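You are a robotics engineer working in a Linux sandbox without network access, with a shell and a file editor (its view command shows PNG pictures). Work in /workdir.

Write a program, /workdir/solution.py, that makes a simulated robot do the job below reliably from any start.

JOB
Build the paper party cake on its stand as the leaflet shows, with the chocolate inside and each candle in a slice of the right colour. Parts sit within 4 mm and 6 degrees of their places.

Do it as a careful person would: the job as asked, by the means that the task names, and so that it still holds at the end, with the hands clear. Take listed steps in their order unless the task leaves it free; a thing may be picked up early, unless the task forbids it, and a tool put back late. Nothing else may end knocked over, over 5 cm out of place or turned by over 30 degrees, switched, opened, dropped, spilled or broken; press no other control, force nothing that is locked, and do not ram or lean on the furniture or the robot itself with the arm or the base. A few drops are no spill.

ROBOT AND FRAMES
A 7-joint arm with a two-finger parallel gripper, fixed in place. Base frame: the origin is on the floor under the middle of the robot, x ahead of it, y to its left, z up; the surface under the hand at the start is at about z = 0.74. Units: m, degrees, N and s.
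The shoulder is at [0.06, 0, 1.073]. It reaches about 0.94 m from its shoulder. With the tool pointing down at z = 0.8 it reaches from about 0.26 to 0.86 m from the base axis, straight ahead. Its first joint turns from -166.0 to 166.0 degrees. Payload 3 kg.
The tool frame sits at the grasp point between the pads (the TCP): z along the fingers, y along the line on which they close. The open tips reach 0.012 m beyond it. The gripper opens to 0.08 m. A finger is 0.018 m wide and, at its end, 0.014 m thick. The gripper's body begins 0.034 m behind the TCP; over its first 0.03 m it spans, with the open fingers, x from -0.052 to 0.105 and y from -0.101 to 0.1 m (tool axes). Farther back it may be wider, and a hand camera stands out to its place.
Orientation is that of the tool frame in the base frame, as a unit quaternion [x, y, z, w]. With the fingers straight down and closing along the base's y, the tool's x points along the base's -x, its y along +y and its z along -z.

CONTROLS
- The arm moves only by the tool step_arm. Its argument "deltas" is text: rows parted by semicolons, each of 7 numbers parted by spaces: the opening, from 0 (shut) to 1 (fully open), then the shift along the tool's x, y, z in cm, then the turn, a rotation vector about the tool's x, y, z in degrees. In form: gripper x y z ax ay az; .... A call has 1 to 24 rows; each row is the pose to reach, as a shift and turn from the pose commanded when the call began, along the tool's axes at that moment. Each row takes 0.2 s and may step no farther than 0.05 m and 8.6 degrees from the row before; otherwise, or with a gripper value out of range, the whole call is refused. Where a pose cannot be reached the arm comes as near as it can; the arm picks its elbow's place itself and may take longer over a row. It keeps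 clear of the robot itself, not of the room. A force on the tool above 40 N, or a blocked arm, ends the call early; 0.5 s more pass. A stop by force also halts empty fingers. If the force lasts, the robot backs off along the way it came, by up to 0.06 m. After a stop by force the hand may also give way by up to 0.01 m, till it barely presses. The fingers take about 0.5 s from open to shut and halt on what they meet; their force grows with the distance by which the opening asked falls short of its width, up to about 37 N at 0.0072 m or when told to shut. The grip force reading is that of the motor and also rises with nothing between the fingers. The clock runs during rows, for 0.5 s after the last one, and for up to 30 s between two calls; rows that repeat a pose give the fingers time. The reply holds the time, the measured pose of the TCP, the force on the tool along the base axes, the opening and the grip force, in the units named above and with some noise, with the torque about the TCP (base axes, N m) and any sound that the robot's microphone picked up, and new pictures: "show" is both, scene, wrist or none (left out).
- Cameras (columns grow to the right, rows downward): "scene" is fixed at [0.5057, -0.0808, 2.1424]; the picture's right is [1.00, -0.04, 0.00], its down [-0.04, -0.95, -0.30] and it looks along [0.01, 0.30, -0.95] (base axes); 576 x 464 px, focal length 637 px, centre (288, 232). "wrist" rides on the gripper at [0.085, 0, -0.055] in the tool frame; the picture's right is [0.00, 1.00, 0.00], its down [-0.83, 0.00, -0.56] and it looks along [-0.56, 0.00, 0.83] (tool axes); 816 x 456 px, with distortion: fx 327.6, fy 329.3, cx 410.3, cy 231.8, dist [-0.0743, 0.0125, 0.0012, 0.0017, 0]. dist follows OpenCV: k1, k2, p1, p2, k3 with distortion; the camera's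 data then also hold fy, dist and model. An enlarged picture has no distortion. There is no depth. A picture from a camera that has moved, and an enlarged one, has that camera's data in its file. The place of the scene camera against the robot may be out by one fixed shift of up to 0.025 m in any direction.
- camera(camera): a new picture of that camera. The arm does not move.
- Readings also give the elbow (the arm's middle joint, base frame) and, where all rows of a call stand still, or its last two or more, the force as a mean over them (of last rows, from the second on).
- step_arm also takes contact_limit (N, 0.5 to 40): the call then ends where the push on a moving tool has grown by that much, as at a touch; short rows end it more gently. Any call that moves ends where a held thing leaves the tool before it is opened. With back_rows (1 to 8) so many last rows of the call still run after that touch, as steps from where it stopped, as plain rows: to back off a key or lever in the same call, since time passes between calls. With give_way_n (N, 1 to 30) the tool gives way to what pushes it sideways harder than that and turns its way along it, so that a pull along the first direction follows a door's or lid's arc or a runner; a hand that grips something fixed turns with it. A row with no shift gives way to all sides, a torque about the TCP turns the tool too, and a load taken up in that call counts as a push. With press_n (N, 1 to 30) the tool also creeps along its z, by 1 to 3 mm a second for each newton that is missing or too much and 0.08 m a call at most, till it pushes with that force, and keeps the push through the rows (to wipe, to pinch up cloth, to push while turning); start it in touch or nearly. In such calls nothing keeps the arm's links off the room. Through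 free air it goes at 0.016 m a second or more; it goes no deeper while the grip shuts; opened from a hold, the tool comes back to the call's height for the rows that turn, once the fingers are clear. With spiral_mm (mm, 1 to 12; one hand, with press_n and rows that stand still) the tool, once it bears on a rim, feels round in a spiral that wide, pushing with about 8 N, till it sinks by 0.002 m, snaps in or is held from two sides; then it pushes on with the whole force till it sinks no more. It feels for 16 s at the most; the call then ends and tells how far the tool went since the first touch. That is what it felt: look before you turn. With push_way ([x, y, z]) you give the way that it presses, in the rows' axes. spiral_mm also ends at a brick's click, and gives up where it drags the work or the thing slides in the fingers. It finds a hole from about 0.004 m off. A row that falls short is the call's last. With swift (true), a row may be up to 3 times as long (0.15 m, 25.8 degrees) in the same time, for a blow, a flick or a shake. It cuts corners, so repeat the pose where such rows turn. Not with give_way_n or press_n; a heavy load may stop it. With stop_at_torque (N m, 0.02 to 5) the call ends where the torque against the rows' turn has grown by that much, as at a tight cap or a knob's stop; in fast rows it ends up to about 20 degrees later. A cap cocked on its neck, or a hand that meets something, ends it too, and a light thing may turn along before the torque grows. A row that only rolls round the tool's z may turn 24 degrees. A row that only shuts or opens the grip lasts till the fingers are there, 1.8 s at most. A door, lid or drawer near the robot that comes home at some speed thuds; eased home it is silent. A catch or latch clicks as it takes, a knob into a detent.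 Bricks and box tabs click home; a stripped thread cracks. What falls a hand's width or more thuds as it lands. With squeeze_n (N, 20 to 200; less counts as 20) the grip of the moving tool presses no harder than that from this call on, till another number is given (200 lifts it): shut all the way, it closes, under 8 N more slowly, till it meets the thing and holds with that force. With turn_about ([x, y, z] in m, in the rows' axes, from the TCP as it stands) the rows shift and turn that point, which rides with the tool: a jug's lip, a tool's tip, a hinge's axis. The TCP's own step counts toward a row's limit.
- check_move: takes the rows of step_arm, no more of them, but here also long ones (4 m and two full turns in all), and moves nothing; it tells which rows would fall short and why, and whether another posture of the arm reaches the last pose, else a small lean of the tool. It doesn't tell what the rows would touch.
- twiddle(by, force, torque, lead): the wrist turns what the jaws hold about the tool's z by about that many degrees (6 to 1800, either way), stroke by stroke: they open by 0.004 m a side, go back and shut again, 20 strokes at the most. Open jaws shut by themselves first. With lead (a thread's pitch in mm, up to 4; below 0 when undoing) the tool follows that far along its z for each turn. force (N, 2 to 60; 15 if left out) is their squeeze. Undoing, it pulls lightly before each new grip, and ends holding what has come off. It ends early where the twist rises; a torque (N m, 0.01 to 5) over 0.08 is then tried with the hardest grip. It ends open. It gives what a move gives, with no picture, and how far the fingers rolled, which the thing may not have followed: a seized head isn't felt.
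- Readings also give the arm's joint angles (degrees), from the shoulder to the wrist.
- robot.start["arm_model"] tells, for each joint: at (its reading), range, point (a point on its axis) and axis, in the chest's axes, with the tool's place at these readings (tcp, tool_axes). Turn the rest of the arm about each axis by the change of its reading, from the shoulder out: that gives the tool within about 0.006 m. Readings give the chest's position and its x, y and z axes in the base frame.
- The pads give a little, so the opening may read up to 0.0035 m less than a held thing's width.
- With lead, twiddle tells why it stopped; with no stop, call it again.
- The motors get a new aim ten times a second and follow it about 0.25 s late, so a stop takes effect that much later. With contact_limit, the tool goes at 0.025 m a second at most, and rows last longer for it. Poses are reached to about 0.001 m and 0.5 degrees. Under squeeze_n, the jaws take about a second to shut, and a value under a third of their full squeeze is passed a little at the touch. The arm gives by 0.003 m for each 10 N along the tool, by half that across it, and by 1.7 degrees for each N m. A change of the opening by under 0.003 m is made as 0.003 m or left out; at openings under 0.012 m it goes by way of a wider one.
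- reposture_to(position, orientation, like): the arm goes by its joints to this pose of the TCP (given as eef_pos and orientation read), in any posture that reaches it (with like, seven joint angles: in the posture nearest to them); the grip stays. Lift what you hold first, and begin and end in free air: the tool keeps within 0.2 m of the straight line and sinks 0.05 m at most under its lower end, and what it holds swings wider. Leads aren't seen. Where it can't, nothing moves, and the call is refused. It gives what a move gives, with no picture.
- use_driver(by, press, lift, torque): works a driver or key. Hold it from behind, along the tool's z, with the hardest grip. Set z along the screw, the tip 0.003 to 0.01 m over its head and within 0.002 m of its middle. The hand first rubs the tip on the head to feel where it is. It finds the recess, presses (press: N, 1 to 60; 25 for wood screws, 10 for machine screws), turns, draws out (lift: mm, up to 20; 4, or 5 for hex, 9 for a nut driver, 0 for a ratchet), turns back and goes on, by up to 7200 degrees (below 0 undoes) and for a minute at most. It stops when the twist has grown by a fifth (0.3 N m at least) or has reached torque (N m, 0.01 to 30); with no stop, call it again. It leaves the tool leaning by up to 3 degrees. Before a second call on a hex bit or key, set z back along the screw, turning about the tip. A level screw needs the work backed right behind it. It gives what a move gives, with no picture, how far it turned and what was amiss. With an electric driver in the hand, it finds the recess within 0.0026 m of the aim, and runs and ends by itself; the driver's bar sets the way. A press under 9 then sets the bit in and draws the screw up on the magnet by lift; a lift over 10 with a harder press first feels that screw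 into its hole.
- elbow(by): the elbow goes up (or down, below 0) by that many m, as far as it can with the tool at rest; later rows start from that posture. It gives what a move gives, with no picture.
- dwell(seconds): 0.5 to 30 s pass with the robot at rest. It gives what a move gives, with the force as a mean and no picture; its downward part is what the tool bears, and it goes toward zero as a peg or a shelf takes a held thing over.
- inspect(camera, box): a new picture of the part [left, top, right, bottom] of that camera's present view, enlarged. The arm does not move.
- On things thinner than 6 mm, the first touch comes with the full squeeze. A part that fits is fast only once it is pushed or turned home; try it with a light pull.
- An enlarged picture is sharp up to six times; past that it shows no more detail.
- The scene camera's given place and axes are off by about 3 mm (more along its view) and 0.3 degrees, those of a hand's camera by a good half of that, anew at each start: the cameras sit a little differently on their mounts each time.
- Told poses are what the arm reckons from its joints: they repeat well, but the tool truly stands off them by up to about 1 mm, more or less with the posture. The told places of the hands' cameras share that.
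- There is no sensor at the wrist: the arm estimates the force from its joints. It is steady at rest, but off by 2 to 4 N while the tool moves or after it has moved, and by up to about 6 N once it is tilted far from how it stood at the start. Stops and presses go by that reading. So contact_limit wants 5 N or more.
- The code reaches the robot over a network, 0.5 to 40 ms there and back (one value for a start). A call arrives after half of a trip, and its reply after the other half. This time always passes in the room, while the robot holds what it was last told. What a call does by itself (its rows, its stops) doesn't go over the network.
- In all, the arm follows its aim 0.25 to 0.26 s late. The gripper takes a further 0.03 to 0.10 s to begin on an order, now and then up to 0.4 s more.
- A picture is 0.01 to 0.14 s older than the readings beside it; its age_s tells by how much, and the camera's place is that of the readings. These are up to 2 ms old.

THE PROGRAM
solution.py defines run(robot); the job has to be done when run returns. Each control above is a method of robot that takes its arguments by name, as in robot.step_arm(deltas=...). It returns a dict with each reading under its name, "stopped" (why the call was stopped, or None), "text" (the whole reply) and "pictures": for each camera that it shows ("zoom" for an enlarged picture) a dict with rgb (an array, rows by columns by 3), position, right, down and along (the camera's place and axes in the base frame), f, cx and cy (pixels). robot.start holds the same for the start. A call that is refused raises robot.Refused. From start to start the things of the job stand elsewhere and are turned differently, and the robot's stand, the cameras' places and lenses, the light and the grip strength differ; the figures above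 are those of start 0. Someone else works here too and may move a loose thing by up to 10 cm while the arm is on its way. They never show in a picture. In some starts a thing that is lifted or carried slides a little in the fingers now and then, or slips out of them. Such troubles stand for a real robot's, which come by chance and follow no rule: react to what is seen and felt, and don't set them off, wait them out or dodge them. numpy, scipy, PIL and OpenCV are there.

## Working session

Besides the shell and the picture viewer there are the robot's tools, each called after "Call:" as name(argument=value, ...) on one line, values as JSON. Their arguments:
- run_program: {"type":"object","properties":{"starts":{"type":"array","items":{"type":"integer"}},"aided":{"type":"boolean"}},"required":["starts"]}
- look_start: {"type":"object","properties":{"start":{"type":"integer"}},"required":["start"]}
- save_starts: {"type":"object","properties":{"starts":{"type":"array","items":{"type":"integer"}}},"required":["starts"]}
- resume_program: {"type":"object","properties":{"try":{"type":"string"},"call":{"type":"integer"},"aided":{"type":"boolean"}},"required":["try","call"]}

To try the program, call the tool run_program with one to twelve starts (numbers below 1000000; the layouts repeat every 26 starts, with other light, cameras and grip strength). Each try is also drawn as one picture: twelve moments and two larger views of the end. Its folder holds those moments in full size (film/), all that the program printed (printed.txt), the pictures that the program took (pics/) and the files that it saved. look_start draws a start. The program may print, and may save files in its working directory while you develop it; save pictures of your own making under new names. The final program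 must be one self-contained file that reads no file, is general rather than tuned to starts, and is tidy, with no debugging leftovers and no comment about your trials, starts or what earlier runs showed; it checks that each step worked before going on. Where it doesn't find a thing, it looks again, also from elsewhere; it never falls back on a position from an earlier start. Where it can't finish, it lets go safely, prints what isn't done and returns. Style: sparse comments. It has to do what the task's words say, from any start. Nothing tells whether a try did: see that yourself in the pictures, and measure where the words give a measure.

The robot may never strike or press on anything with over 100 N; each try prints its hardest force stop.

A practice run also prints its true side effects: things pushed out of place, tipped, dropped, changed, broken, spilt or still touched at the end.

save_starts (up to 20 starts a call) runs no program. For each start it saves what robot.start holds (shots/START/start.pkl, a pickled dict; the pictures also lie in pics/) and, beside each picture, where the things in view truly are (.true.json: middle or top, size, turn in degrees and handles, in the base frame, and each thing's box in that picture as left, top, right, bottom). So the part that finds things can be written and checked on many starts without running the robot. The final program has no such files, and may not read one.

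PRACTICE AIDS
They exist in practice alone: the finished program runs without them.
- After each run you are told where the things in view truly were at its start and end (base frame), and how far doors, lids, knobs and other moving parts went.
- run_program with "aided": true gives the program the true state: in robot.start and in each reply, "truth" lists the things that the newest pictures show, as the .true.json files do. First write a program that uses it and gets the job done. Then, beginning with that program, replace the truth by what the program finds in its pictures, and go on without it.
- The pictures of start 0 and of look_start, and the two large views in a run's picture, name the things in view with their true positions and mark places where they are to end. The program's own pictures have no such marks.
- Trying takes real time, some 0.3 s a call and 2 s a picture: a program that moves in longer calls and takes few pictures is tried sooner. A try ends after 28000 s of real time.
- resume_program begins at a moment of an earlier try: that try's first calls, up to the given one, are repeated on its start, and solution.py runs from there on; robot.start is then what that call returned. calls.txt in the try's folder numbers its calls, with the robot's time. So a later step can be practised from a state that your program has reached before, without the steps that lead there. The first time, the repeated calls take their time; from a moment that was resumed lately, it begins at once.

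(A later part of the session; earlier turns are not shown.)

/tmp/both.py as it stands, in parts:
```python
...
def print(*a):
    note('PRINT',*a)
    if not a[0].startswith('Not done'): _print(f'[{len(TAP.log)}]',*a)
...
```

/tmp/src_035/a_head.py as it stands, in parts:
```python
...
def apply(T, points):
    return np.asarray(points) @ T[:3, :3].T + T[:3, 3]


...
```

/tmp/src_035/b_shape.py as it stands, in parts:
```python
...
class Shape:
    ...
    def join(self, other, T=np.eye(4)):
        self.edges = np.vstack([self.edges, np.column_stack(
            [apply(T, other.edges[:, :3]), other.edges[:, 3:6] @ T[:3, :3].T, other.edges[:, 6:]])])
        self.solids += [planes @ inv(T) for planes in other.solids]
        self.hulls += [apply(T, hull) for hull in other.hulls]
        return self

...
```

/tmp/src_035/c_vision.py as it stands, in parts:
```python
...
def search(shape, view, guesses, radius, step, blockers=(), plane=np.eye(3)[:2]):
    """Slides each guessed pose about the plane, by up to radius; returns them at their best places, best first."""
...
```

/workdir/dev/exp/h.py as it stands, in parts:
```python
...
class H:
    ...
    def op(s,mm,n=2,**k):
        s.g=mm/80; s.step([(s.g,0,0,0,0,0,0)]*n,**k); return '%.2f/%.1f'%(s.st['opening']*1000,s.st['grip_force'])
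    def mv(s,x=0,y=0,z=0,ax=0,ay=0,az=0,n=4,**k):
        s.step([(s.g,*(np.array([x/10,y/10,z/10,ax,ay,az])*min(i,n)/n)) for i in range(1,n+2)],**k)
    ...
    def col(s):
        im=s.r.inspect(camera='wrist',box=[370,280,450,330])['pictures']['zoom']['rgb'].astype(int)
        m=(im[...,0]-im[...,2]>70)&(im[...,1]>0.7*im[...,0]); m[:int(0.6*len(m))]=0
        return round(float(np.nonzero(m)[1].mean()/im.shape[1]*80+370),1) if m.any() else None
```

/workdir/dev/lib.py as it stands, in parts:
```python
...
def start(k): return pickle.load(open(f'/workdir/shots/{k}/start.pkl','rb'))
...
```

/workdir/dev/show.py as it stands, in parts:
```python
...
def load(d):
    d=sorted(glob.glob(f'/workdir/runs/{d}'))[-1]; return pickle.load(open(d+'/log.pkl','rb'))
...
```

Call:
resume_program(try="039_start122", call=384)

```text
start 122: the program ran to its end; ended at 477 s after 10 calls; force stops 0; side effects: pc topper is still touched; picture: runs/041_start122/film.png
truly, at the start (base frame, m): cake slice box middle [0.452, 0.621, 0.768], turned -45.0 degrees; paper candle middle [0.658, 0.41, 0.782], turned -45.0 degrees; cake slice box middle [0.328, 0.625, 0.768], turned -45.0 degrees; paper candle middle [0.689, 0.378, 0.782], turned -45.0 degrees; cake slice box middle [0.195, 0.688, 0.768], turned 1.0 degrees; paper candle middle [0.651, 0.339, 0.782], turned -45.0 degrees; cake slice box middle [0.392, 0.561, 0.768], turned -45.0 degrees; paper candle middle [0.721, 0.346, 0.782], turned -45.0 degrees; cake slice box middle [0.223, 0.491, 0.768], turned 102.0 degrees; paper candle middle [0.619, 0.371, 0.782], turned -45.0 degrees; cake slice box middle [0.388, 0.685, 0.768], turned -45.0 degrees; paper candle middle [0.682, 0.308, 0.782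], turned -45.0 degrees; round tier box middle [0.339, 0.385, 0.771], turned -18.0 degrees; foil-wrapped chocolate middle [0.83, 0.284, 0.758], turned -153.0 degrees; round tier lid middle [0.631, 0.122, 0.761], turned -105.0 degrees; small top tier middle [0.654, 0.251, 0.761], turned 84.0 degrees
truly, at the end (base frame, m): cake slice box middle [0.481, 0.438, 0.804], turned -46.0 degrees; paper candle middle [0.658, 0.41, 0.782], turned -45.0 degrees; cake slice box middle [0.467, 0.487, 0.804], turned -105.0 degrees; paper candle middle [0.689, 0.378, 0.782], turned -45.0 degrees; cake slice box middle [0.503, 0.523, 0.804], turned -165.0 degrees; paper candle middle [0.651, 0.339, 0.782], turned -45.0 degrees; cake slice box middle [0.553, 0.51, 0.804], turned 135.0 degrees; paper candle middle [0.721, 0.346, 0.782], turned -45.0 degrees; cake slice box middle [0.566, 0.461, 0.804], turned 75.0 degrees; paper candle middle [0.619, 0.371, 0.782], turned -45.0 degrees; cake slice box middle [0.529, 0.425, 0.804], turned 15.0 degrees; paper candle middle [0.682, 0.308, 0.782], turned -45.0 degrees; round tier box middle [0.517, 0.474, 0.835], turned 19.0 degrees; round tier lid middle [0.518, 0.474, 0.863], turned -75.0 degrees; small top tier middle [0.518, 0.474, 0.878], turned 121.0 degrees; star topper middle [0.73, 0.243, 0.784], turned -46.0 degrees
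c0 411.7
7.4 8.90/0.1 14.10/0.0 411.6 t 472.3
7.1 7.80/0.1 14.10/0.0 411.7 t 474.8
6.8 7.00/20.4 14.10/0.1 418.7 t 477.0
```

```bash
cd /workdir; cat > /tmp/e.py <<'EOF'
def run(r):
    h=H(r); c0=h.col(); print('c0',c0)
    def trial(name,**m):
        h.mv(**m); c0=h.col(); a=h.op(0); b=h.op(14); c=h.col(); cl=abs(c-c0)>4
        s=''
        if cl:
            sg=np.sign(c-c0)
            for wide in (18,22,30):
                h.op(wide); c=h.col(); s+=' %d:%.0f F%.1f'%(wide,c-c0,np.hypot(*h.st['force'][:2]))
                if abs(c-c0)<4: break
            h.op(14)
        print(name,a,'CLING' if cl else 'free',s)
        if cl and abs(h.col()-c0)>4: return True
        h.mv(**{k:-v for k,v in m.items()})
    for name,m in (('up9',dict(z=-9)),('up6',dict(z=-6)),('up3',dict(z=-3)),('down4',dict(z=4)),('x+4',dict(x=4)),('x-4',dict(x=-4)),('pitch20',dict(ay=20)),('pitch-20',dict(ay=-20)),('none',dict(z=0))):
        if trial(name,**m): break
EOF
cat dev/exp/h.py /tmp/e.py > solution.py
```

```text
(no output)
```

Call:
resume_program(try="039_start122", call=384)

```text
start 122: the program ran to its end; ended at 499 s after 40 calls; force stops 0; side effects: none; picture: runs/042_start122/film.png
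truly, at the start (base frame, m): cake slice box middle [0.452, 0.621, 0.768], turned -45.0 degrees; paper candle middle [0.658, 0.41, 0.782], turned -45.0 degrees; cake slice box middle [0.328, 0.625, 0.768], turned -45.0 degrees; paper candle middle [0.689, 0.378, 0.782], turned -45.0 degrees; cake slice box middle [0.195, 0.688, 0.768], turned 1.0 degrees; paper candle middle [0.651, 0.339, 0.782], turned -45.0 degrees; cake slice box middle [0.392, 0.561, 0.768], turned -45.0 degrees; paper candle middle [0.721, 0.346, 0.782], turned -45.0 degrees; cake slice box middle [0.223, 0.491, 0.768], turned 102.0 degrees; paper candle middle [0.619, 0.371, 0.782], turned -45.0 degrees; cake slice box middle [0.388, 0.685, 0.768], turned -45.0 degrees; paper candle middle [0.682, 0.308, 0.782], turned -45.0 degrees; round tier box middle [0.339, 0.385, 0.771], turned -18.0 degrees; foil-wrapped chocolate middle [0.83, 0.284, 0.758], turned -153.0 degrees; round tier lid middle [0.631, 0.122, 0.761], turned -105.0 degrees; small top tier middle [0.654, 0.251, 0.761], turned 84.0 degrees
truly, at the end (base frame, m): cake slice box middle [0.481, 0.438, 0.804], turned -46.0 degrees; paper candle middle [0.658, 0.41, 0.782], turned -45.0 degrees; cake slice box middle [0.467, 0.487, 0.804], turned -105.0 degrees; paper candle middle [0.689, 0.378, 0.782], turned -45.0 degrees; cake slice box middle [0.503, 0.523, 0.804], turned -165.0 degrees; paper candle middle [0.651, 0.339, 0.782], turned -45.0 degrees; cake slice box middle [0.553, 0.51, 0.804], turned 135.0 degrees; paper candle middle [0.721, 0.346, 0.782], turned -45.0 degrees; cake slice box middle [0.566, 0.461, 0.804], turned 75.0 degrees; paper candle middle [0.619, 0.371, 0.782], turned -45.0 degrees; cake slice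 box middle [0.529, 0.425, 0.804], turned 15.0 degrees; paper candle middle [0.682, 0.308, 0.782], turned -45.0 degrees; round tier box middle [0.517, 0.474, 0.835], turned 19.0 degrees; round tier lid middle [0.518, 0.474, 0.863], turned -75.0 degrees; small top tier middle [0.518, 0.474, 0.878], turned 121.0 degrees; star topper middle [0.731, 0.243, 0.784], turned -45.0 degrees
c0 411.7
up9 7.00/21.1 free 
up6 7.00/21.2 CLING  18:8 F0.9 22:8 F0.9 30:7 F0.8
up3 7.00/20.7 free 
down4 7.00/21.1 CLING  18:5 F1.4 22:5 F1.4 30:5 F1.5
```

```bash
cd /workdir/runs/042_start122; tail -42 calls.txt | cut -c1-110 | grep -n inspect | tr '\n' ';' | cut -c1-900; python -c "
import cv2,numpy as np,glob
fs=sorted(glob.glob('pics/*zoom.png')); print(len(fs))
ims=[cv2.resize(cv2.imread(f),(384,240)) for f in fs]
while len(ims)%5: ims.append(ims[0]*0)
cv2.imwrite('/tmp/a.png',np.vstack([np.hstack(ims[i:i+5]) for i in range(0,len(ims),5)]))"
```

```text
3:385 469.9 s inspect;5:387 471.6 s inspect;8:390 474.1 s inspect;11:393 477.3 s inspect;14:396 479.4 s inspect;16:398 480.4 s inspect;18:400 481.4 s inspect;20:402 482.4 s inspect;22:404 483.6 s inspect;25:407 486.8 s inspect;28:410 489.3 s inspect;31:413 492.5 s inspect;34:416 494.8 s inspect;36:418 495.8 s inspect;38:420 496.8 s inspect;40:422 498.0 s inspect;42:424 499.2 s inspect;
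17
```

View /tmp/a.png

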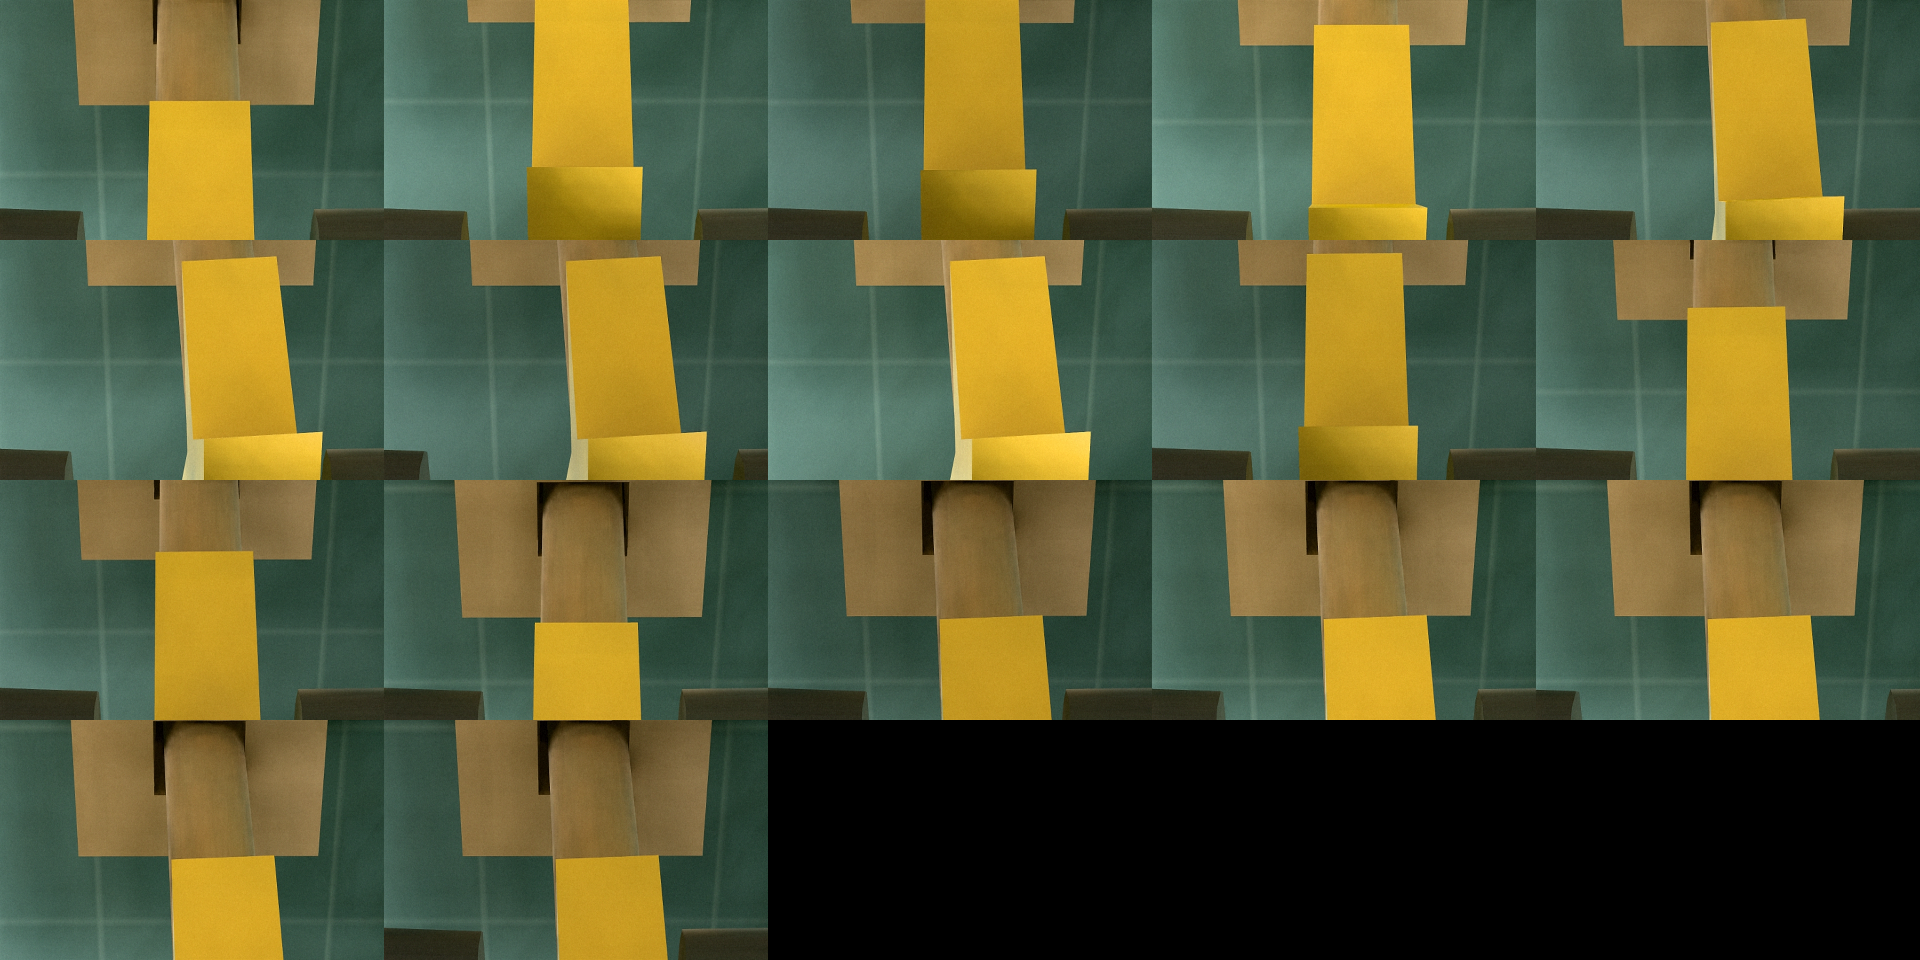

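```bash
cd /workdir; cat >> dev/exp/h.py <<'EOF'
    def to(s,p,**k):
        R=Ro.from_quat(s.st['orientation']); d=R.inv().apply(np.array(p)-s.st['eef_pos'])*1000
        s.mv(*d,n=int(np.linalg.norm(d)/15)+2,**k)
    def shot(s,box=(370,280,450,330)):
        s.n=getattr(s,'n',0)+1
        cv2.imwrite('s%02d.png'%s.n,s.r.inspect(camera='wrist',box=list(box))['pictures']['zoom']['rgb'][:,:,::-1])
EOF
cat > dev/exp/sheet.py <<'EOF'
import cv2,numpy as np,glob,sys
fs=sorted(glob.glob(sorted(glob.glob('/workdir/runs/'+sys.argv[1]))[-1]+'/s[0-9]*.png')); print(len(fs)); k=int(sys.argv[2]) if len(sys.argv)>2 else 6
w=1500//k; ims=[cv2.imread(f) for f in fs]; ims=[cv2.resize(i,(w,w*ims[0].shape[0]//ims[0].shape[1])) for i in ims]
while len(ims)%k: ims.append(ims[0]*0)
cv2.imwrite('/tmp/a.png',np.vstack([np.hstack(ims[i:i+k]) for i in range(0,len(ims),k)]))
EOF
cat > /tmp/e.py <<'EOF'
def run(r):
    h=H(r); p0=np.array(h.st['eef_pos']); B=(360,270,460,350)
    h.to(p0+(0,0,0.05)); c=np.array([0.682,0.308,0.80])+(0.001,0.001,0)
    h.to(c+(0,0,0.05)); h.to(c,contact_limit=6); h.shot(B)
    for k in range(5):
        a=h.op(0); h.op(14); h.shot(B); print('candle',a); h.op(22); h.op(16); h.mv(z=1.5)
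    h.to(c+(0,0,0.05)); h.to(p0+(0,0,0.05))
    h.mv(ay=45,n=8)
    q=p0+(0,0,-0.026)+Ro.from_quat(h.st['orientation']).apply([0,0,-0.005])
    h.to(q+(0,0,0.05)); h.to(q,contact_limit=6); print(h.st['stopped'],h.st['eef_pos']); h.shot(B)
    for k in range(5):
        a=h.op(0); h.op(14); h.shot(B); print('stick',a); h.op(22); h.op(16); h.mv(x=0.3)
EOF
cat dev/exp/h.py /tmp/e.py > solution.py
```

```text
(no output)
```

Call:
resume_program(try="039_start122", call=384)

```text
start 122: the program ran to its end; ended at 548 s after 70 calls; force stops 2, the hardest at 40 N; side effects: none; picture: runs/043_start122/film.png
truly, at the start (base frame, m): cake slice box middle [0.452, 0.621, 0.768], turned -45.0 degrees; paper candle middle [0.658, 0.41, 0.782], turned -45.0 degrees; cake slice box middle [0.328, 0.625, 0.768], turned -45.0 degrees; paper candle middle [0.689, 0.378, 0.782], turned -45.0 degrees; cake slice box middle [0.195, 0.688, 0.768], turned 1.0 degrees; paper candle middle [0.651, 0.339, 0.782], turned -45.0 degrees; cake slice box middle [0.392, 0.561, 0.768], turned -45.0 degrees; paper candle middle [0.721, 0.346, 0.782], turned -45.0 degrees; cake slice box middle [0.223, 0.491, 0.768], turned 102.0 degrees; paper candle middle [0.619, 0.371, 0.782], turned -45.0 degrees; cake slice box middle [0.388, 0.685, 0.768], turned -45.0 degrees; paper candle middle [0.682, 0.308, 0.782], turned -45.0 degrees; round tier box middle [0.339, 0.385, 0.771], turned -18.0 degrees; foil-wrapped chocolate middle [0.83, 0.284, 0.758], turned -153.0 degrees; round tier lid middle [0.631, 0.122, 0.761], turned -105.0 degrees; small top tier middle [0.654, 0.251, 0.761], turned 84.0 degrees
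truly, at the end (base frame, m): cake slice box middle [0.481, 0.438, 0.804], turned -46.0 degrees; paper candle middle [0.657, 0.41, 0.782], turned -45.0 degrees; cake slice box middle [0.467, 0.487, 0.804], turned -105.0 degrees; paper candle middle [0.689, 0.379, 0.782], turned -45.0 degrees; cake slice box middle [0.503, 0.524, 0.804], turned -165.0 degrees; cake slice box middle [0.553, 0.51, 0.804], turned 135.0 degrees; paper candle middle [0.721, 0.347, 0.782], turned -45.0 degrees; cake slice box middle [0.566, 0.461, 0.804], turned 75.0 degrees; paper candle middle [0.619, 0.371, 0.782], turned -45.0 degrees; cake slice box middle [0.529, 0.426, 0.804], turned 15.0 degrees; round tier box middle [0.517, 0.474, 0.835], turned 19.0 degrees; round tier lid middle [0.518, 0.474, 0.863], turned -75.0 degrees; small top tier middle [0.518, 0.474, 0.878], turned 121.0 degrees; star topper middle [0.732, 0.244, 0.783], turned -45.0 degrees; cake stand middle [0.516, 0.474, 0.77], turned -45.0 degrees; cake project board middle [0.481, 0.439, 0.751], turned -45.0 degrees
candle 5.90/23.3
candle 5.90/22.7
candle 6.30/22.5
candle 6.30/22.3
candle 7.00/21.6
stopped in row 4: the force on the tool passed its limit at 40 N (the readings are from after the stop); the commanded pose is now the measured one [0.7306, 0.2468, 0.8029]
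stick 7.00/20.9
stick 7.00/20.7
stick 7.00/21.2
stick 7.00/21.4
stick 7.00/21.3
```

```bash
cd /workdir; python dev/exp/sheet.py '043*'
```

```text
12
```

View /tmp/a.png

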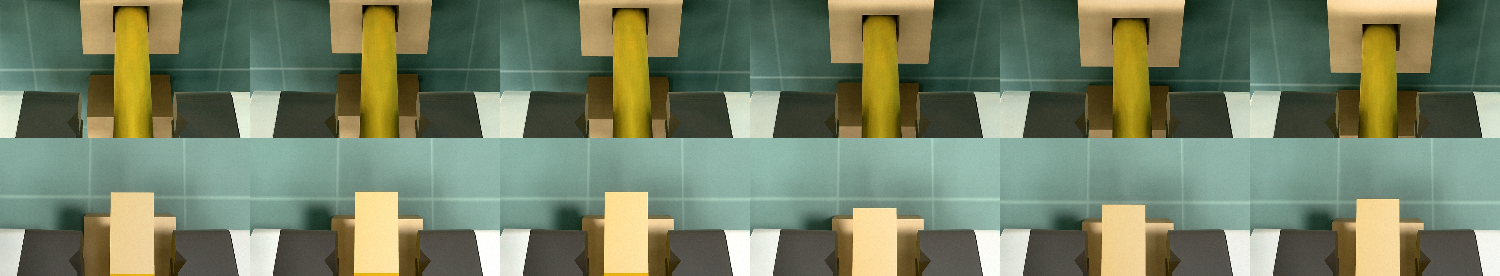

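```bash
cd /workdir; cat >> dev/exp/h.py <<'EOF'
    def col(s):
        im=s.r.inspect(camera='wrist',box=[365,270,455,370])['pictures']['zoom']['rgb'].astype(np.float32)/255
        hsv=cv2.cvtColor(im,cv2.COLOR_RGB2HSV); m=(hsv[...,0]>36)&(hsv[...,0]<66)&(hsv[...,1]>0.6)
        return round(float(np.nonzero(m)[1].mean()/im.shape[1]*90+365),1) if m.any() else -1
    def goto(s,p,R):
        R0=Ro.from_quat(s.st['orientation']); d=R0.inv().apply(np.array(p)-s.st['eef_pos'])*1000; a=np.degrees((R0.inv()*R).as_rotvec())
        s.mv(*d,*a,n=int(max(np.linalg.norm(d)/15,np.linalg.norm(a)/7))+1)
EOF
cat > /tmp/e.py <<'EOF'
def run(r):
    h=H(r); p0=np.array(h.st['eef_pos']); R0=Ro.from_quat(h.st['orientation']); c0=h.col(); print(c0)
    for pitch in (0,-20,20,-35):
        out=''
        for z in (-8,-4,0,4):
            for x in (-4,0,4):
                h.goto(p0+R0.apply([x/1000,0,z/1000]),R0*Ro.from_euler('y',pitch,degrees=True))
                h.op(0); w=h.st['opening']*1000; h.op(14); c=h.col()-c0
                out+=' %+.0f'%c
                if abs(c)>3: h.op(24); h.op(9)
                h.op(16)
            out+=' |'
        print(pitch,out)
EOF
cat dev/exp/h.py /tmp/e.py > solution.py
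```

```text
(no output)
```

Call:
resume_program(try="039_start122", call=384)

```text
start 122: the program ran to its end; ended at 721 s after 273 calls; force stops 0; side effects: none; picture: runs/044_start122/film.png
truly, at the start (base frame, m): cake slice box middle [0.452, 0.621, 0.768], turned -45.0 degrees; paper candle middle [0.658, 0.41, 0.782], turned -45.0 degrees; cake slice box middle [0.328, 0.625, 0.768], turned -45.0 degrees; paper candle middle [0.689, 0.378, 0.782], turned -45.0 degrees; cake slice box middle [0.195, 0.688, 0.768], turned 1.0 degrees; paper candle middle [0.651, 0.339, 0.782], turned -45.0 degrees; cake slice box middle [0.392, 0.561, 0.768], turned -45.0 degrees; paper candle middle [0.721, 0.346, 0.782], turned -45.0 degrees; cake slice box middle [0.223, 0.491, 0.768], turned 102.0 degrees; paper candle middle [0.619, 0.371, 0.782], turned -45.0 degrees; cake slice box middle [0.388, 0.685, 0.768], turned -45.0 degrees; paper candle middle [0.682, 0.308, 0.782], turned -45.0 degrees; round tier box middle [0.339, 0.385, 0.771], turned -18.0 degrees; foil-wrapped chocolate middle [0.83, 0.284, 0.758], turned -153.0 degrees; round tier lid middle [0.631, 0.122, 0.761], turned -105.0 degrees; small top tier middle [0.654, 0.251, 0.761], turned 84.0 degrees
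truly, at the end (base frame, m): cake slice box middle [0.481, 0.438, 0.804], turned -46.0 degrees; paper candle middle [0.658, 0.41, 0.782], turned -45.0 degrees; cake slice box middle [0.467, 0.487, 0.804], turned -105.0 degrees; paper candle middle [0.69, 0.378, 0.782], turned -45.0 degrees; cake slice box middle [0.503, 0.523, 0.804], turned -165.0 degrees; paper candle middle [0.651, 0.339, 0.782], turned -45.0 degrees; cake slice box middle [0.553, 0.51, 0.804], turned 135.0 degrees; paper candle middle [0.722, 0.346, 0.782], turned -45.0 degrees; cake slice box middle [0.566, 0.461, 0.804], turned 75.0 degrees; paper candle middle [0.619, 0.371, 0.782], turned -45.0 degrees; cake slice box middle [0.529, 0.425, 0.804], turned 15.0 degrees; paper candle middle [0.683, 0.307, 0.782], turned -45.0 degrees; round tier box middle [0.517, 0.474, 0.835], turned 18.0 degrees; round tier lid middle [0.518, 0.474, 0.863], turned -75.0 degrees; small top tier middle [0.518, 0.474, 0.878], turned 121.0 degrees; star topper middle [0.733, 0.244, 0.783], turned -45.0 degrees
410.7
0  +1 -0 +1 | +1 +2 -1 | -0 -0 -0 | +0 -0 -0 |
-20  -2 -3 -3 | -2 -2 -3 | -2 -4 -4 | -2 -2 -3 |
20  +1 -1 +1 | -1 -1 -2 | -1 +0 +2 | -1 +1 +2 |
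-35  -4 -5 -4 | -4 -5 -5 | -5 -5 -5 | -5 -5 -6 |
```

```bash
cd /workdir/runs/044_start122; python -c "
import cv2,numpy as np,glob
fs=sorted(glob.glob('pics/*zoom.png')); print(len(fs))
ims=[cv2.resize(cv2.imread(f),(144,160)) for f in fs[1:49]]
while len(ims)%12: ims.append(ims[0]*0)
cv2.imwrite('/tmp/a.png',np.vstack([np.hstack(ims[i:i+12]) for i in range(0,len(ims),12)]))"
```

```text
49
```

View /tmp/a.png

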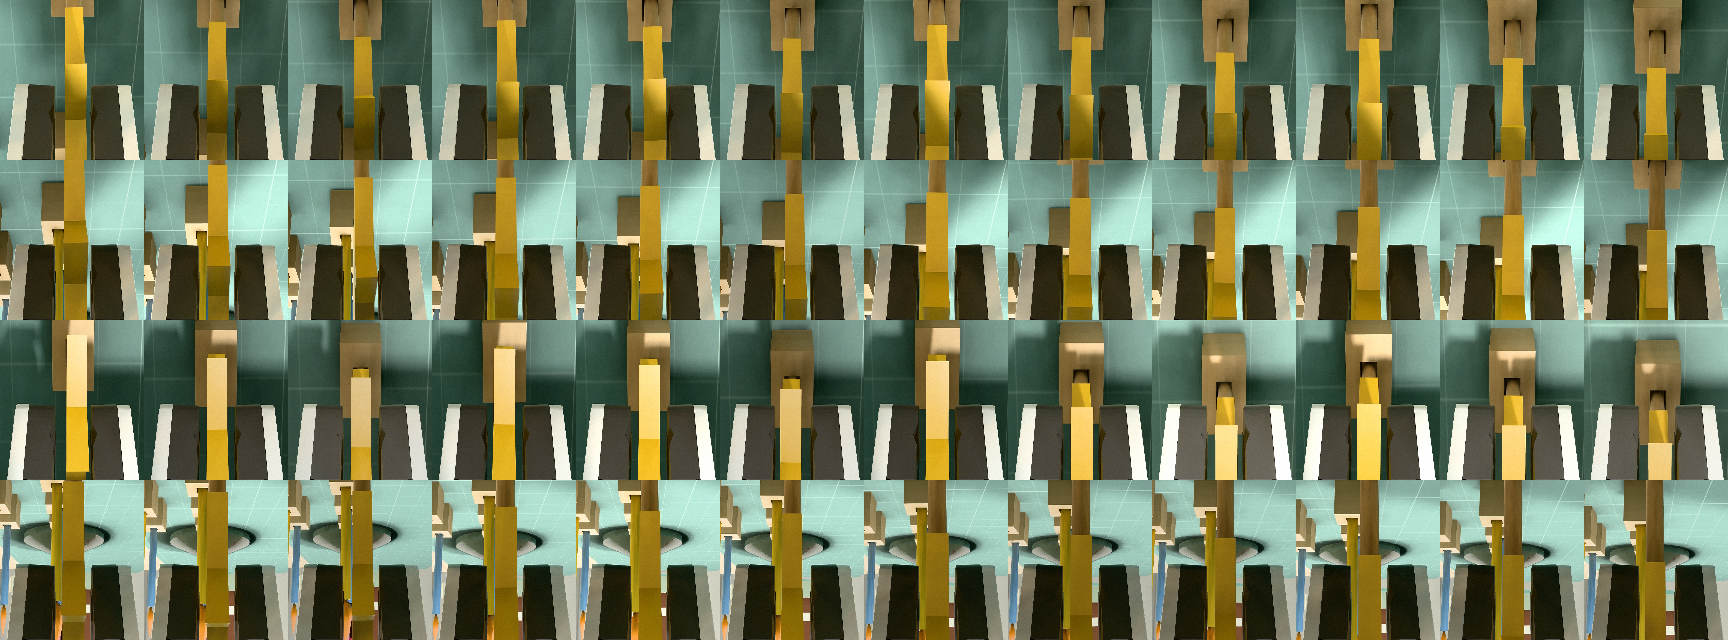

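```bash
cd /workdir; cat > /tmp/e.py <<'EOF'
def run(r):
    h=H(r); c0=h.col(); print(c0)
    for pitch in (8,0):
        out=''; h.mv(ay=pitch)
        for z in (0,-6,4,-2,2,-4,1,-1):
            d=Ro.from_euler('y',-pitch,degrees=True).apply([0,0,z])
            h.mv(*d,n=2); c0=h.col()
            h.op(0); h.op(14); c=h.col()-c0
            out+=' %+.0f'%c
            if abs(c)>4: h.op(24); h.op(9)
            h.op(16); h.mv(*-d,n=2)
        h.mv(ay=-pitch); print(pitch,out,np.round(np.array(h.st['eef_pos'])-r.start['eef_pos'],4))
EOF
cat dev/exp/h.py /tmp/e.py > solution.py
```

```text
(no output)
```

Call:
resume_program(try="039_start122", call=384)

```text
start 122: the program ran to its end; ended at 569 s after 117 calls; force stops 0; side effects: none; picture: runs/045_start122/film.png
truly, at the start (base frame, m): cake slice box middle [0.452, 0.621, 0.768], turned -45.0 degrees; paper candle middle [0.658, 0.41, 0.782], turned -45.0 degrees; cake slice box middle [0.328, 0.625, 0.768], turned -45.0 degrees; paper candle middle [0.689, 0.378, 0.782], turned -45.0 degrees; cake slice box middle [0.195, 0.688, 0.768], turned 1.0 degrees; paper candle middle [0.651, 0.339, 0.782], turned -45.0 degrees; cake slice box middle [0.392, 0.561, 0.768], turned -45.0 degrees; paper candle middle [0.721, 0.346, 0.782], turned -45.0 degrees; cake slice box middle [0.223, 0.491, 0.768], turned 102.0 degrees; paper candle middle [0.619, 0.371, 0.782], turned -45.0 degrees; cake slice box middle [0.388, 0.685, 0.768], turned -45.0 degrees; paper candle middle [0.682, 0.308, 0.782], turned -45.0 degrees; round tier box middle [0.339, 0.385, 0.771], turned -18.0 degrees; foil-wrapped chocolate middle [0.83, 0.284, 0.758], turned -153.0 degrees; round tier lid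 middle [0.631, 0.122, 0.761], turned -105.0 degrees; small top tier middle [0.654, 0.251, 0.761], turned 84.0 degrees
truly, at the end (base frame, m): cake slice box middle [0.481, 0.438, 0.804], turned -46.0 degrees; paper candle middle [0.658, 0.41, 0.782], turned -45.0 degrees; cake slice box middle [0.467, 0.487, 0.804], turned -105.0 degrees; paper candle middle [0.689, 0.378, 0.782], turned -45.0 degrees; cake slice box middle [0.503, 0.523, 0.804], turned -165.0 degrees; paper candle middle [0.651, 0.339, 0.782], turned -45.0 degrees; cake slice box middle [0.553, 0.51, 0.804], turned 135.0 degrees; paper candle middle [0.721, 0.346, 0.782], turned -45.0 degrees; cake slice box middle [0.566, 0.461, 0.804], turned 75.0 degrees; paper candle middle [0.619, 0.371, 0.782], turned -45.0 degrees; cake slice box middle [0.529, 0.425, 0.804], turned 15.0 degrees; paper candle middle [0.682, 0.308, 0.782], turned -45.0 degrees; round tier box middle [0.517, 0.474, 0.835], turned 19.0 degrees; round tier lid middle [0.518, 0.474, 0.863], turned -75.0 degrees; small top tier middle [0.518, 0.474, 0.878], turned 121.0 degrees; star topper middle [0.731, 0.246, 0.784], turned -45.0 degrees
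410.7
8  -0 -1 +1 +0 +3 -4 +0 +0 [ 0.0007 -0.0002  0.0006]
0  -0 +1 +0 +0 +0 +0 +0 +0 [0.0004 0.0001 0.0009]
```

```bash
cd /workdir; grep -E "pinch|PRINT" runs/039_start122/notes.txt | head -30 | cut -c1-120; python - <<'EOF'
import pickle,re,numpy as np
L=pickle.load(open('/workdir/runs/039_start122/log.pkl','rb'))['log']
N=[l for l in open('/workdir/runs/039_start122/notes.txt') if 'pinch' in l]
for l in N:
    n=int(l[1:l.index(']')]); tr=int(re.search(r'tries (\d+)',l).group(1))
    if tr<4: continue
    k=n-1
    while L[k][0]=='step_arm': k-=1
    print(l.strip()); print('  ',' '.join('%.1f>%.1f/%.1f'%(float(kw['deltas'].split()[0])*80,r['opening']*1000,r['grip_force']) for _,kw,r in L[k+1:n]))
EOF
```

```text
[53]  pinch None tries 1 51.1/2.6N
[100]  pinch None tries 10 51.1/2.2N
[102] PRINT Trying again: the pink slice was not gripped.
[111]  pinch None tries 1 51.1/2.5N
[138]  pinch None tries 3 48.1/18.4N
[160]  pinch None tries 1 51.1/2.5N
[179]  pinch None tries 1 51.1/2.8N
[223]  pinch None tries 8 51.8/0.1N
[225] PRINT Trying again: the brown slice was not gripped.
[235]  pinch None tries 1 51.1/2.9N
[267]  pinch None tries 4 57.0/3.0N
[320]  pinch None tries 5 57.0/2.7N
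[334] PRINT Trying again: the pink top tier is not where it was.
[368]  pinch None tries 8 33.3/2.5N
[397] PRINT Trying again: the gold star clung to a finger.
[406] PRINT Trying again: the gold star clung to a finger.
[419] PRINT Trying again: the gold star clung to a finger.
[428] PRINT Trying again: the gold star clung to a finger.
[439] PRINT Trying again: the gold star clung to a finger.
[445] PRINT Trying again: the gold star clung to a finger.
[450] PRINT Trying again: the gold star clung to a finger.
[455] PRINT Trying again: the gold star clung to a finger.
[460] PRINT Trying again: the gold star clung to a finger.
[460] PRINT Stopped: the gold star clung to a finger.
[469] PRINT Not done: the gold star is not in its place.
[469] PRINT Not done: the blue candle is not in its place.
[469] PRINT Not done: the blue candle is not in its place.
[469] PRINT Not done: the blue candle is not in its place.
[469] PRINT Not done: the yellow candle is not in its place.
[469] PRINT Not done: the yellow candle is not in its place.
[100]  pinch None tries 10 51.1/2.2N
   57.2>57.0/0.1 53.2>53.3/0.0 51.2>53.3/0.0 50.9>51.1/2.2 56.8>57.0/0.1 52.8>53.3/0.1 51.2>53.3/0.0 50.9>51.1/2.4 56.9>57.0/0.2 52.9>53.3/0.0 51.2>51.1/2.1 56.8>57.0/0.0 52.8>53.3/0.1 51.2>51.1/2.4 56.9>57.0/0.1 52.9>53.3/0.1 51.2>51.1/2.2 56.8>57.0/0.1 52.8>53.3/0.1 51.2>53.3/0.0 50.9>51.1/2.2 56.8>57.0/0.0 52.8>53.3/0.1 51.2>51.1/2.3 56.8>57.0/0.1 52.8>53.3/0.1 51.2>51.1/2.3 56.8>57.0/0.0 52.8>53.3/0.1 51.2>51.1/2.2
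[223]  pinch None tries 8 51.8/0.1N
   57.2>57.0/0.0 53.2>53.3/0.0 51.2>53.3/0.0 50.9>51.1/2.4 56.9>57.0/0.1 52.9>52.9/0.1 50.8>51.1/2.7 50.8>51.1/2.1 56.4>55.9/0.1 52.4>51.8/0.1 56.7>57.0/0.0 52.7>52.9/0.0 50.8>51.1/2.3 56.4>57.0/0.0 52.4>51.8/0.0 56.7>57.0/0.0 52.7>52.9/0.1 50.8>51.1/1.9 56.3>55.9/0.0 52.3>51.8/0.2 56.6>57.0/0.0 52.6>52.9/0.1 50.8>51.1/2.5 50.8>51.1/2.2 56.4>55.9/0.1 52.4>51.8/0.1
[267]  pinch None tries 4 57.0/3.0N
   63.8>64.0/0.1 59.8>59.9/0.0 57.8>57.0/0.1 62.8>63.3/0.1 58.8>59.2/0.1 57.2>57.0/2.4 62.8>63.3/0.0 58.8>59.2/0.1 57.2>57.0/2.3 62.7>63.3/0.0 58.7>59.2/0.1 57.2>57.0/3.0
[320]  pinch None tries 5 57.0/2.7N
   63.8>64.0/0.0 59.8>59.9/0.0 57.8>57.3/1.5 63.2>63.3/0.1 59.2>59.6/0.1 57.6>57.3/2.3 63.1>63.3/0.0 59.1>59.2/0.0 57.2>57.3/2.1 62.7>62.2/0.1 58.7>59.2/0.0 57.2>57.3/2.1 62.7>62.2/0.1 58.7>59.2/0.0 57.2>57.0/2.7
[368]  pinch None tries 8 33.3/2.5N
   41.8>42.2/0.2 37.8>38.1/0.1 36.0>35.2/0.1 41.0>41.1/0.1 37.0>37.0/0.1 35.0>34.0/0.0 39.8>40.0/0.1 35.8>35.9/0.0 33.8>33.3/0.3 38.8>39.2/0.2 34.8>35.2/0.0 33.2>33.3/2.2 38.7>38.1/0.1 34.7>34.0/0.1 39.0>39.2/0.0 35.0>35.2/0.0 33.2>33.3/2.4 38.8>39.2/0.1 34.8>35.2/0.1 33.2>33.3/2.1 38.7>38.1/0.1 34.7>34.0/0.1 39.0>39.2/0.0 35.0>35.2/0.0 33.2>33.3/2.5
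```

```bash
cd /workdir; cat > /tmp/pin.py <<'EOF'
import pickle,re,numpy as np,glob,sys
tot=[]
for d in sorted(glob.glob('/workdir/runs/03[3589]_start*')):
    try: L=pickle.load(open(d+'/log.pkl','rb'))['log']
    except Exception: continue
    for l in open(d+'/notes.txt'):
        if 'pinch' not in l: continue
        n=int(l[1:l.index(']')]); tr=int(re.search(r'tries (\d+)',l).group(1)); F=float(re.search(r'/([\d.]+)N',l).group(1))
        k=n-1
        while L[k][0]=='step_arm': k-=1
        mx=max(r['grip_force'] for _,kw,r in L[k+1:n]); tot.append((tr,F,mx))
        if mx>7: print(d[-12:],l.strip()); print('  ',' '.join('%.1f>%.1f/%.1f'%(float(kw['deltas'].split()[0])*80,r['opening']*1000,r['grip_force']) for _,kw,r in L[k+1:n])[-330:])
t=np.array(tot); print(len(t),np.bincount(t[:,0].astype(int)),np.percentile(t[:,1],[1,10,50,90,99]))
EOF
python /tmp/pin.py
```

```text
039_start122 [138]  pinch None tries 3 48.1/18.4N
   57.2>57.0/0.1 53.2>53.3/0.1 51.2>51.1/2.1 56.8>57.0/0.0 52.8>52.9/0.1 50.8>51.1/2.6 50.8>51.1/1.8 56.3>55.9/0.0 52.3>52.2/0.0 50.2>48.1/19.2 50.2>48.1/18.4
328 [  0 172  94  33  15   7   1   2   3   0   1] [2.5   2.5   3.    3.9   5.173]
```

```bash
cd /workdir; cat > /tmp/pin2.py <<'EOF'
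import pickle,re,numpy as np,glob,sys
out=[]
for d in sorted(glob.glob('/workdir/runs/03[3589]_start*')):
    if d.endswith('122'): continue
    try: L=pickle.load(open(d+'/log.pkl','rb'))['log']
    except Exception: continue
    for l in open(d+'/notes.txt'):
        if 'pinch' not in l: continue
        n=int(l[1:l.index(']')]); k=n-1
        while L[k][0]=='step_arm': k-=1
        s=[(float(kw['deltas'].split()[0])*80,r['opening']*1000,r['grip_force']) for _,kw,r in L[k+1:n]]
        t=[x for x in s if x[2]>0.6]
        if len(t)>1: out.append(d[-3:]+': '+' '.join('%.1f>%.1f/%.1f'%x for x in t))
print(len(out)); print('\n'.join(out[:60]))
EOF
python /tmp/pin2.py
```

```text
141
t54: 51.0>51.2/2.8 51.0>51.2/3.1
t54: 51.0>51.2/2.3 51.0>51.2/3.1
t54: 57.0>56.7/2.1 56.8>56.7/2.4 56.8>56.7/3.2
t54: 57.2>56.9/1.8 57.0>56.7/1.9 56.8>56.7/2.9
t54: 34.6>34.1/1.3 33.8>33.8/2.3 33.8>33.8/2.2 33.8>33.8/3.2
t55: 51.6>51.3/1.2 51.4>51.0/1.5 51.0>51.0/2.8
t55: 51.0>51.0/2.1 51.0>51.0/2.9
t55: 51.0>51.0/2.3 51.0>51.0/2.5
t55: 51.0>51.0/2.7 51.0>51.0/2.8
t55: 51.0>51.0/2.4 51.0>51.0/3.0
t55: 57.4>57.5/1.7 57.4>57.5/2.3 57.2>57.1/2.7 57.2>57.1/2.5
t55: 34.4>34.0/1.4 34.0>34.0/2.7
t56: 50.8>50.7/3.0 50.8>50.7/3.5
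t56: 50.8>50.7/3.0 50.8>50.7/2.8
t56: 62.8>62.5/2.3 62.6>62.5/3.2
t56: 63.0>62.5/2.4 62.6>62.5/2.6
t56: 51.6>51.1/2.2 51.0>50.9/3.0
t56: 57.6>57.2/2.4 57.2>57.0/2.1 57.0>56.8/2.6
t56: 34.8>34.2/1.2 34.2>34.0/2.6
t58: 51.0>50.8/2.2 50.8>50.8/3.2
t58: 51.6>51.1/1.6 51.0>50.8/1.8 50.8>50.6/2.8
t58: 51.6>51.1/1.4 51.0>50.8/2.5
t58: 57.8>57.3/1.2 57.2>57.0/2.1 57.0>56.8/2.7
t58: 36.2>35.2/1.0 35.2>35.2/2.4 35.0>35.2/3.1
t59: 51.8>51.1/1.9 51.2>50.9/3.2
t59: 51.8>51.1/1.7 51.2>50.9/3.7
t59: 51.8>51.1/1.5 51.2>50.9/3.5
t71: 51.2>51.0/2.3 50.8>50.7/3.5
t71: 51.4>51.0/1.5 51.2>50.7/2.5
t71: 62.6>62.4/2.1 62.4>62.4/3.3 62.4>62.4/3.1
t71: 51.4>51.0/1.5 51.2>51.0/2.9
t71: 57.6>57.4/2.2 57.4>57.1/3.6
t71: 35.2>35.0/2.3 35.0>35.0/3.5
t73: 50.8>50.9/3.6 50.8>50.9/3.2
t73: 51.2>50.9/2.1 51.0>50.9/3.0
t73: 36.2>35.5/1.8 35.6>35.5/3.0
t77: 50.8>51.0/2.7 50.8>51.0/2.3 50.0>50.8/4.3
t77: 51.8>51.2/1.2 51.2>51.1/1.8 50.0>50.3/1.6 50.0>50.6/2.9
t77: 51.6>51.4/1.8 51.2>51.1/2.2 51.0>51.0/2.7
t77: 51.0>51.1/2.7 51.0>51.1/2.4 50.0>50.8/4.7
t77: 58.0>57.8/1.9 57.8>57.8/2.6
t77: 57.8>57.6/1.2 57.6>57.4/2.0 57.4>57.4/2.3 57.4>57.4/2.1 57.2>57.4/2.3 57.2>57.4/2.9
t77: 34.2>33.7/1.0 33.8>33.5/2.5
112: 51.6>51.0/1.8 51.0>50.8/2.8
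112: 51.6>51.0/1.9 51.0>51.0/3.3
112: 51.6>51.0/1.9 51.0>51.0/3.0
112: 57.6>57.0/0.9 57.0>57.0/3.9
112: 58.0>57.5/1.0 57.4>57.0/3.2
112: 36.2>35.5/2.1 35.4>35.5/3.8
113: 51.2>51.1/2.2 51.2>51.1/2.8
113: 51.2>51.1/2.3 50.8>50.8/2.7
113: 63.0>62.6/1.7 62.8>62.6/2.3 62.8>62.6/1.9 62.8>62.6/2.1 62.8>62.6/2.6
113: 57.4>57.0/1.4 56.8>56.7/1.9 56.8>56.7/2.7
113: 35.8>35.3/1.8 35.4>35.3/3.0
114: 58.0>57.6/1.9 57.4>57.6/2.8 57.4>57.6/3.1
114: 35.0>34.9/1.5 34.6>34.6/2.5
115: 50.8>50.8/2.9 50.8>50.8/3.1
115: 50.8>50.8/2.5 50.8>50.8/2.7
115: 62.8>62.7/2.2 62.6>62.5/2.9
115: 50.8>50.8/2.6 50.8>50.8/2.4 50.8>50.8/3.2 50.8>50.8/2.8
```

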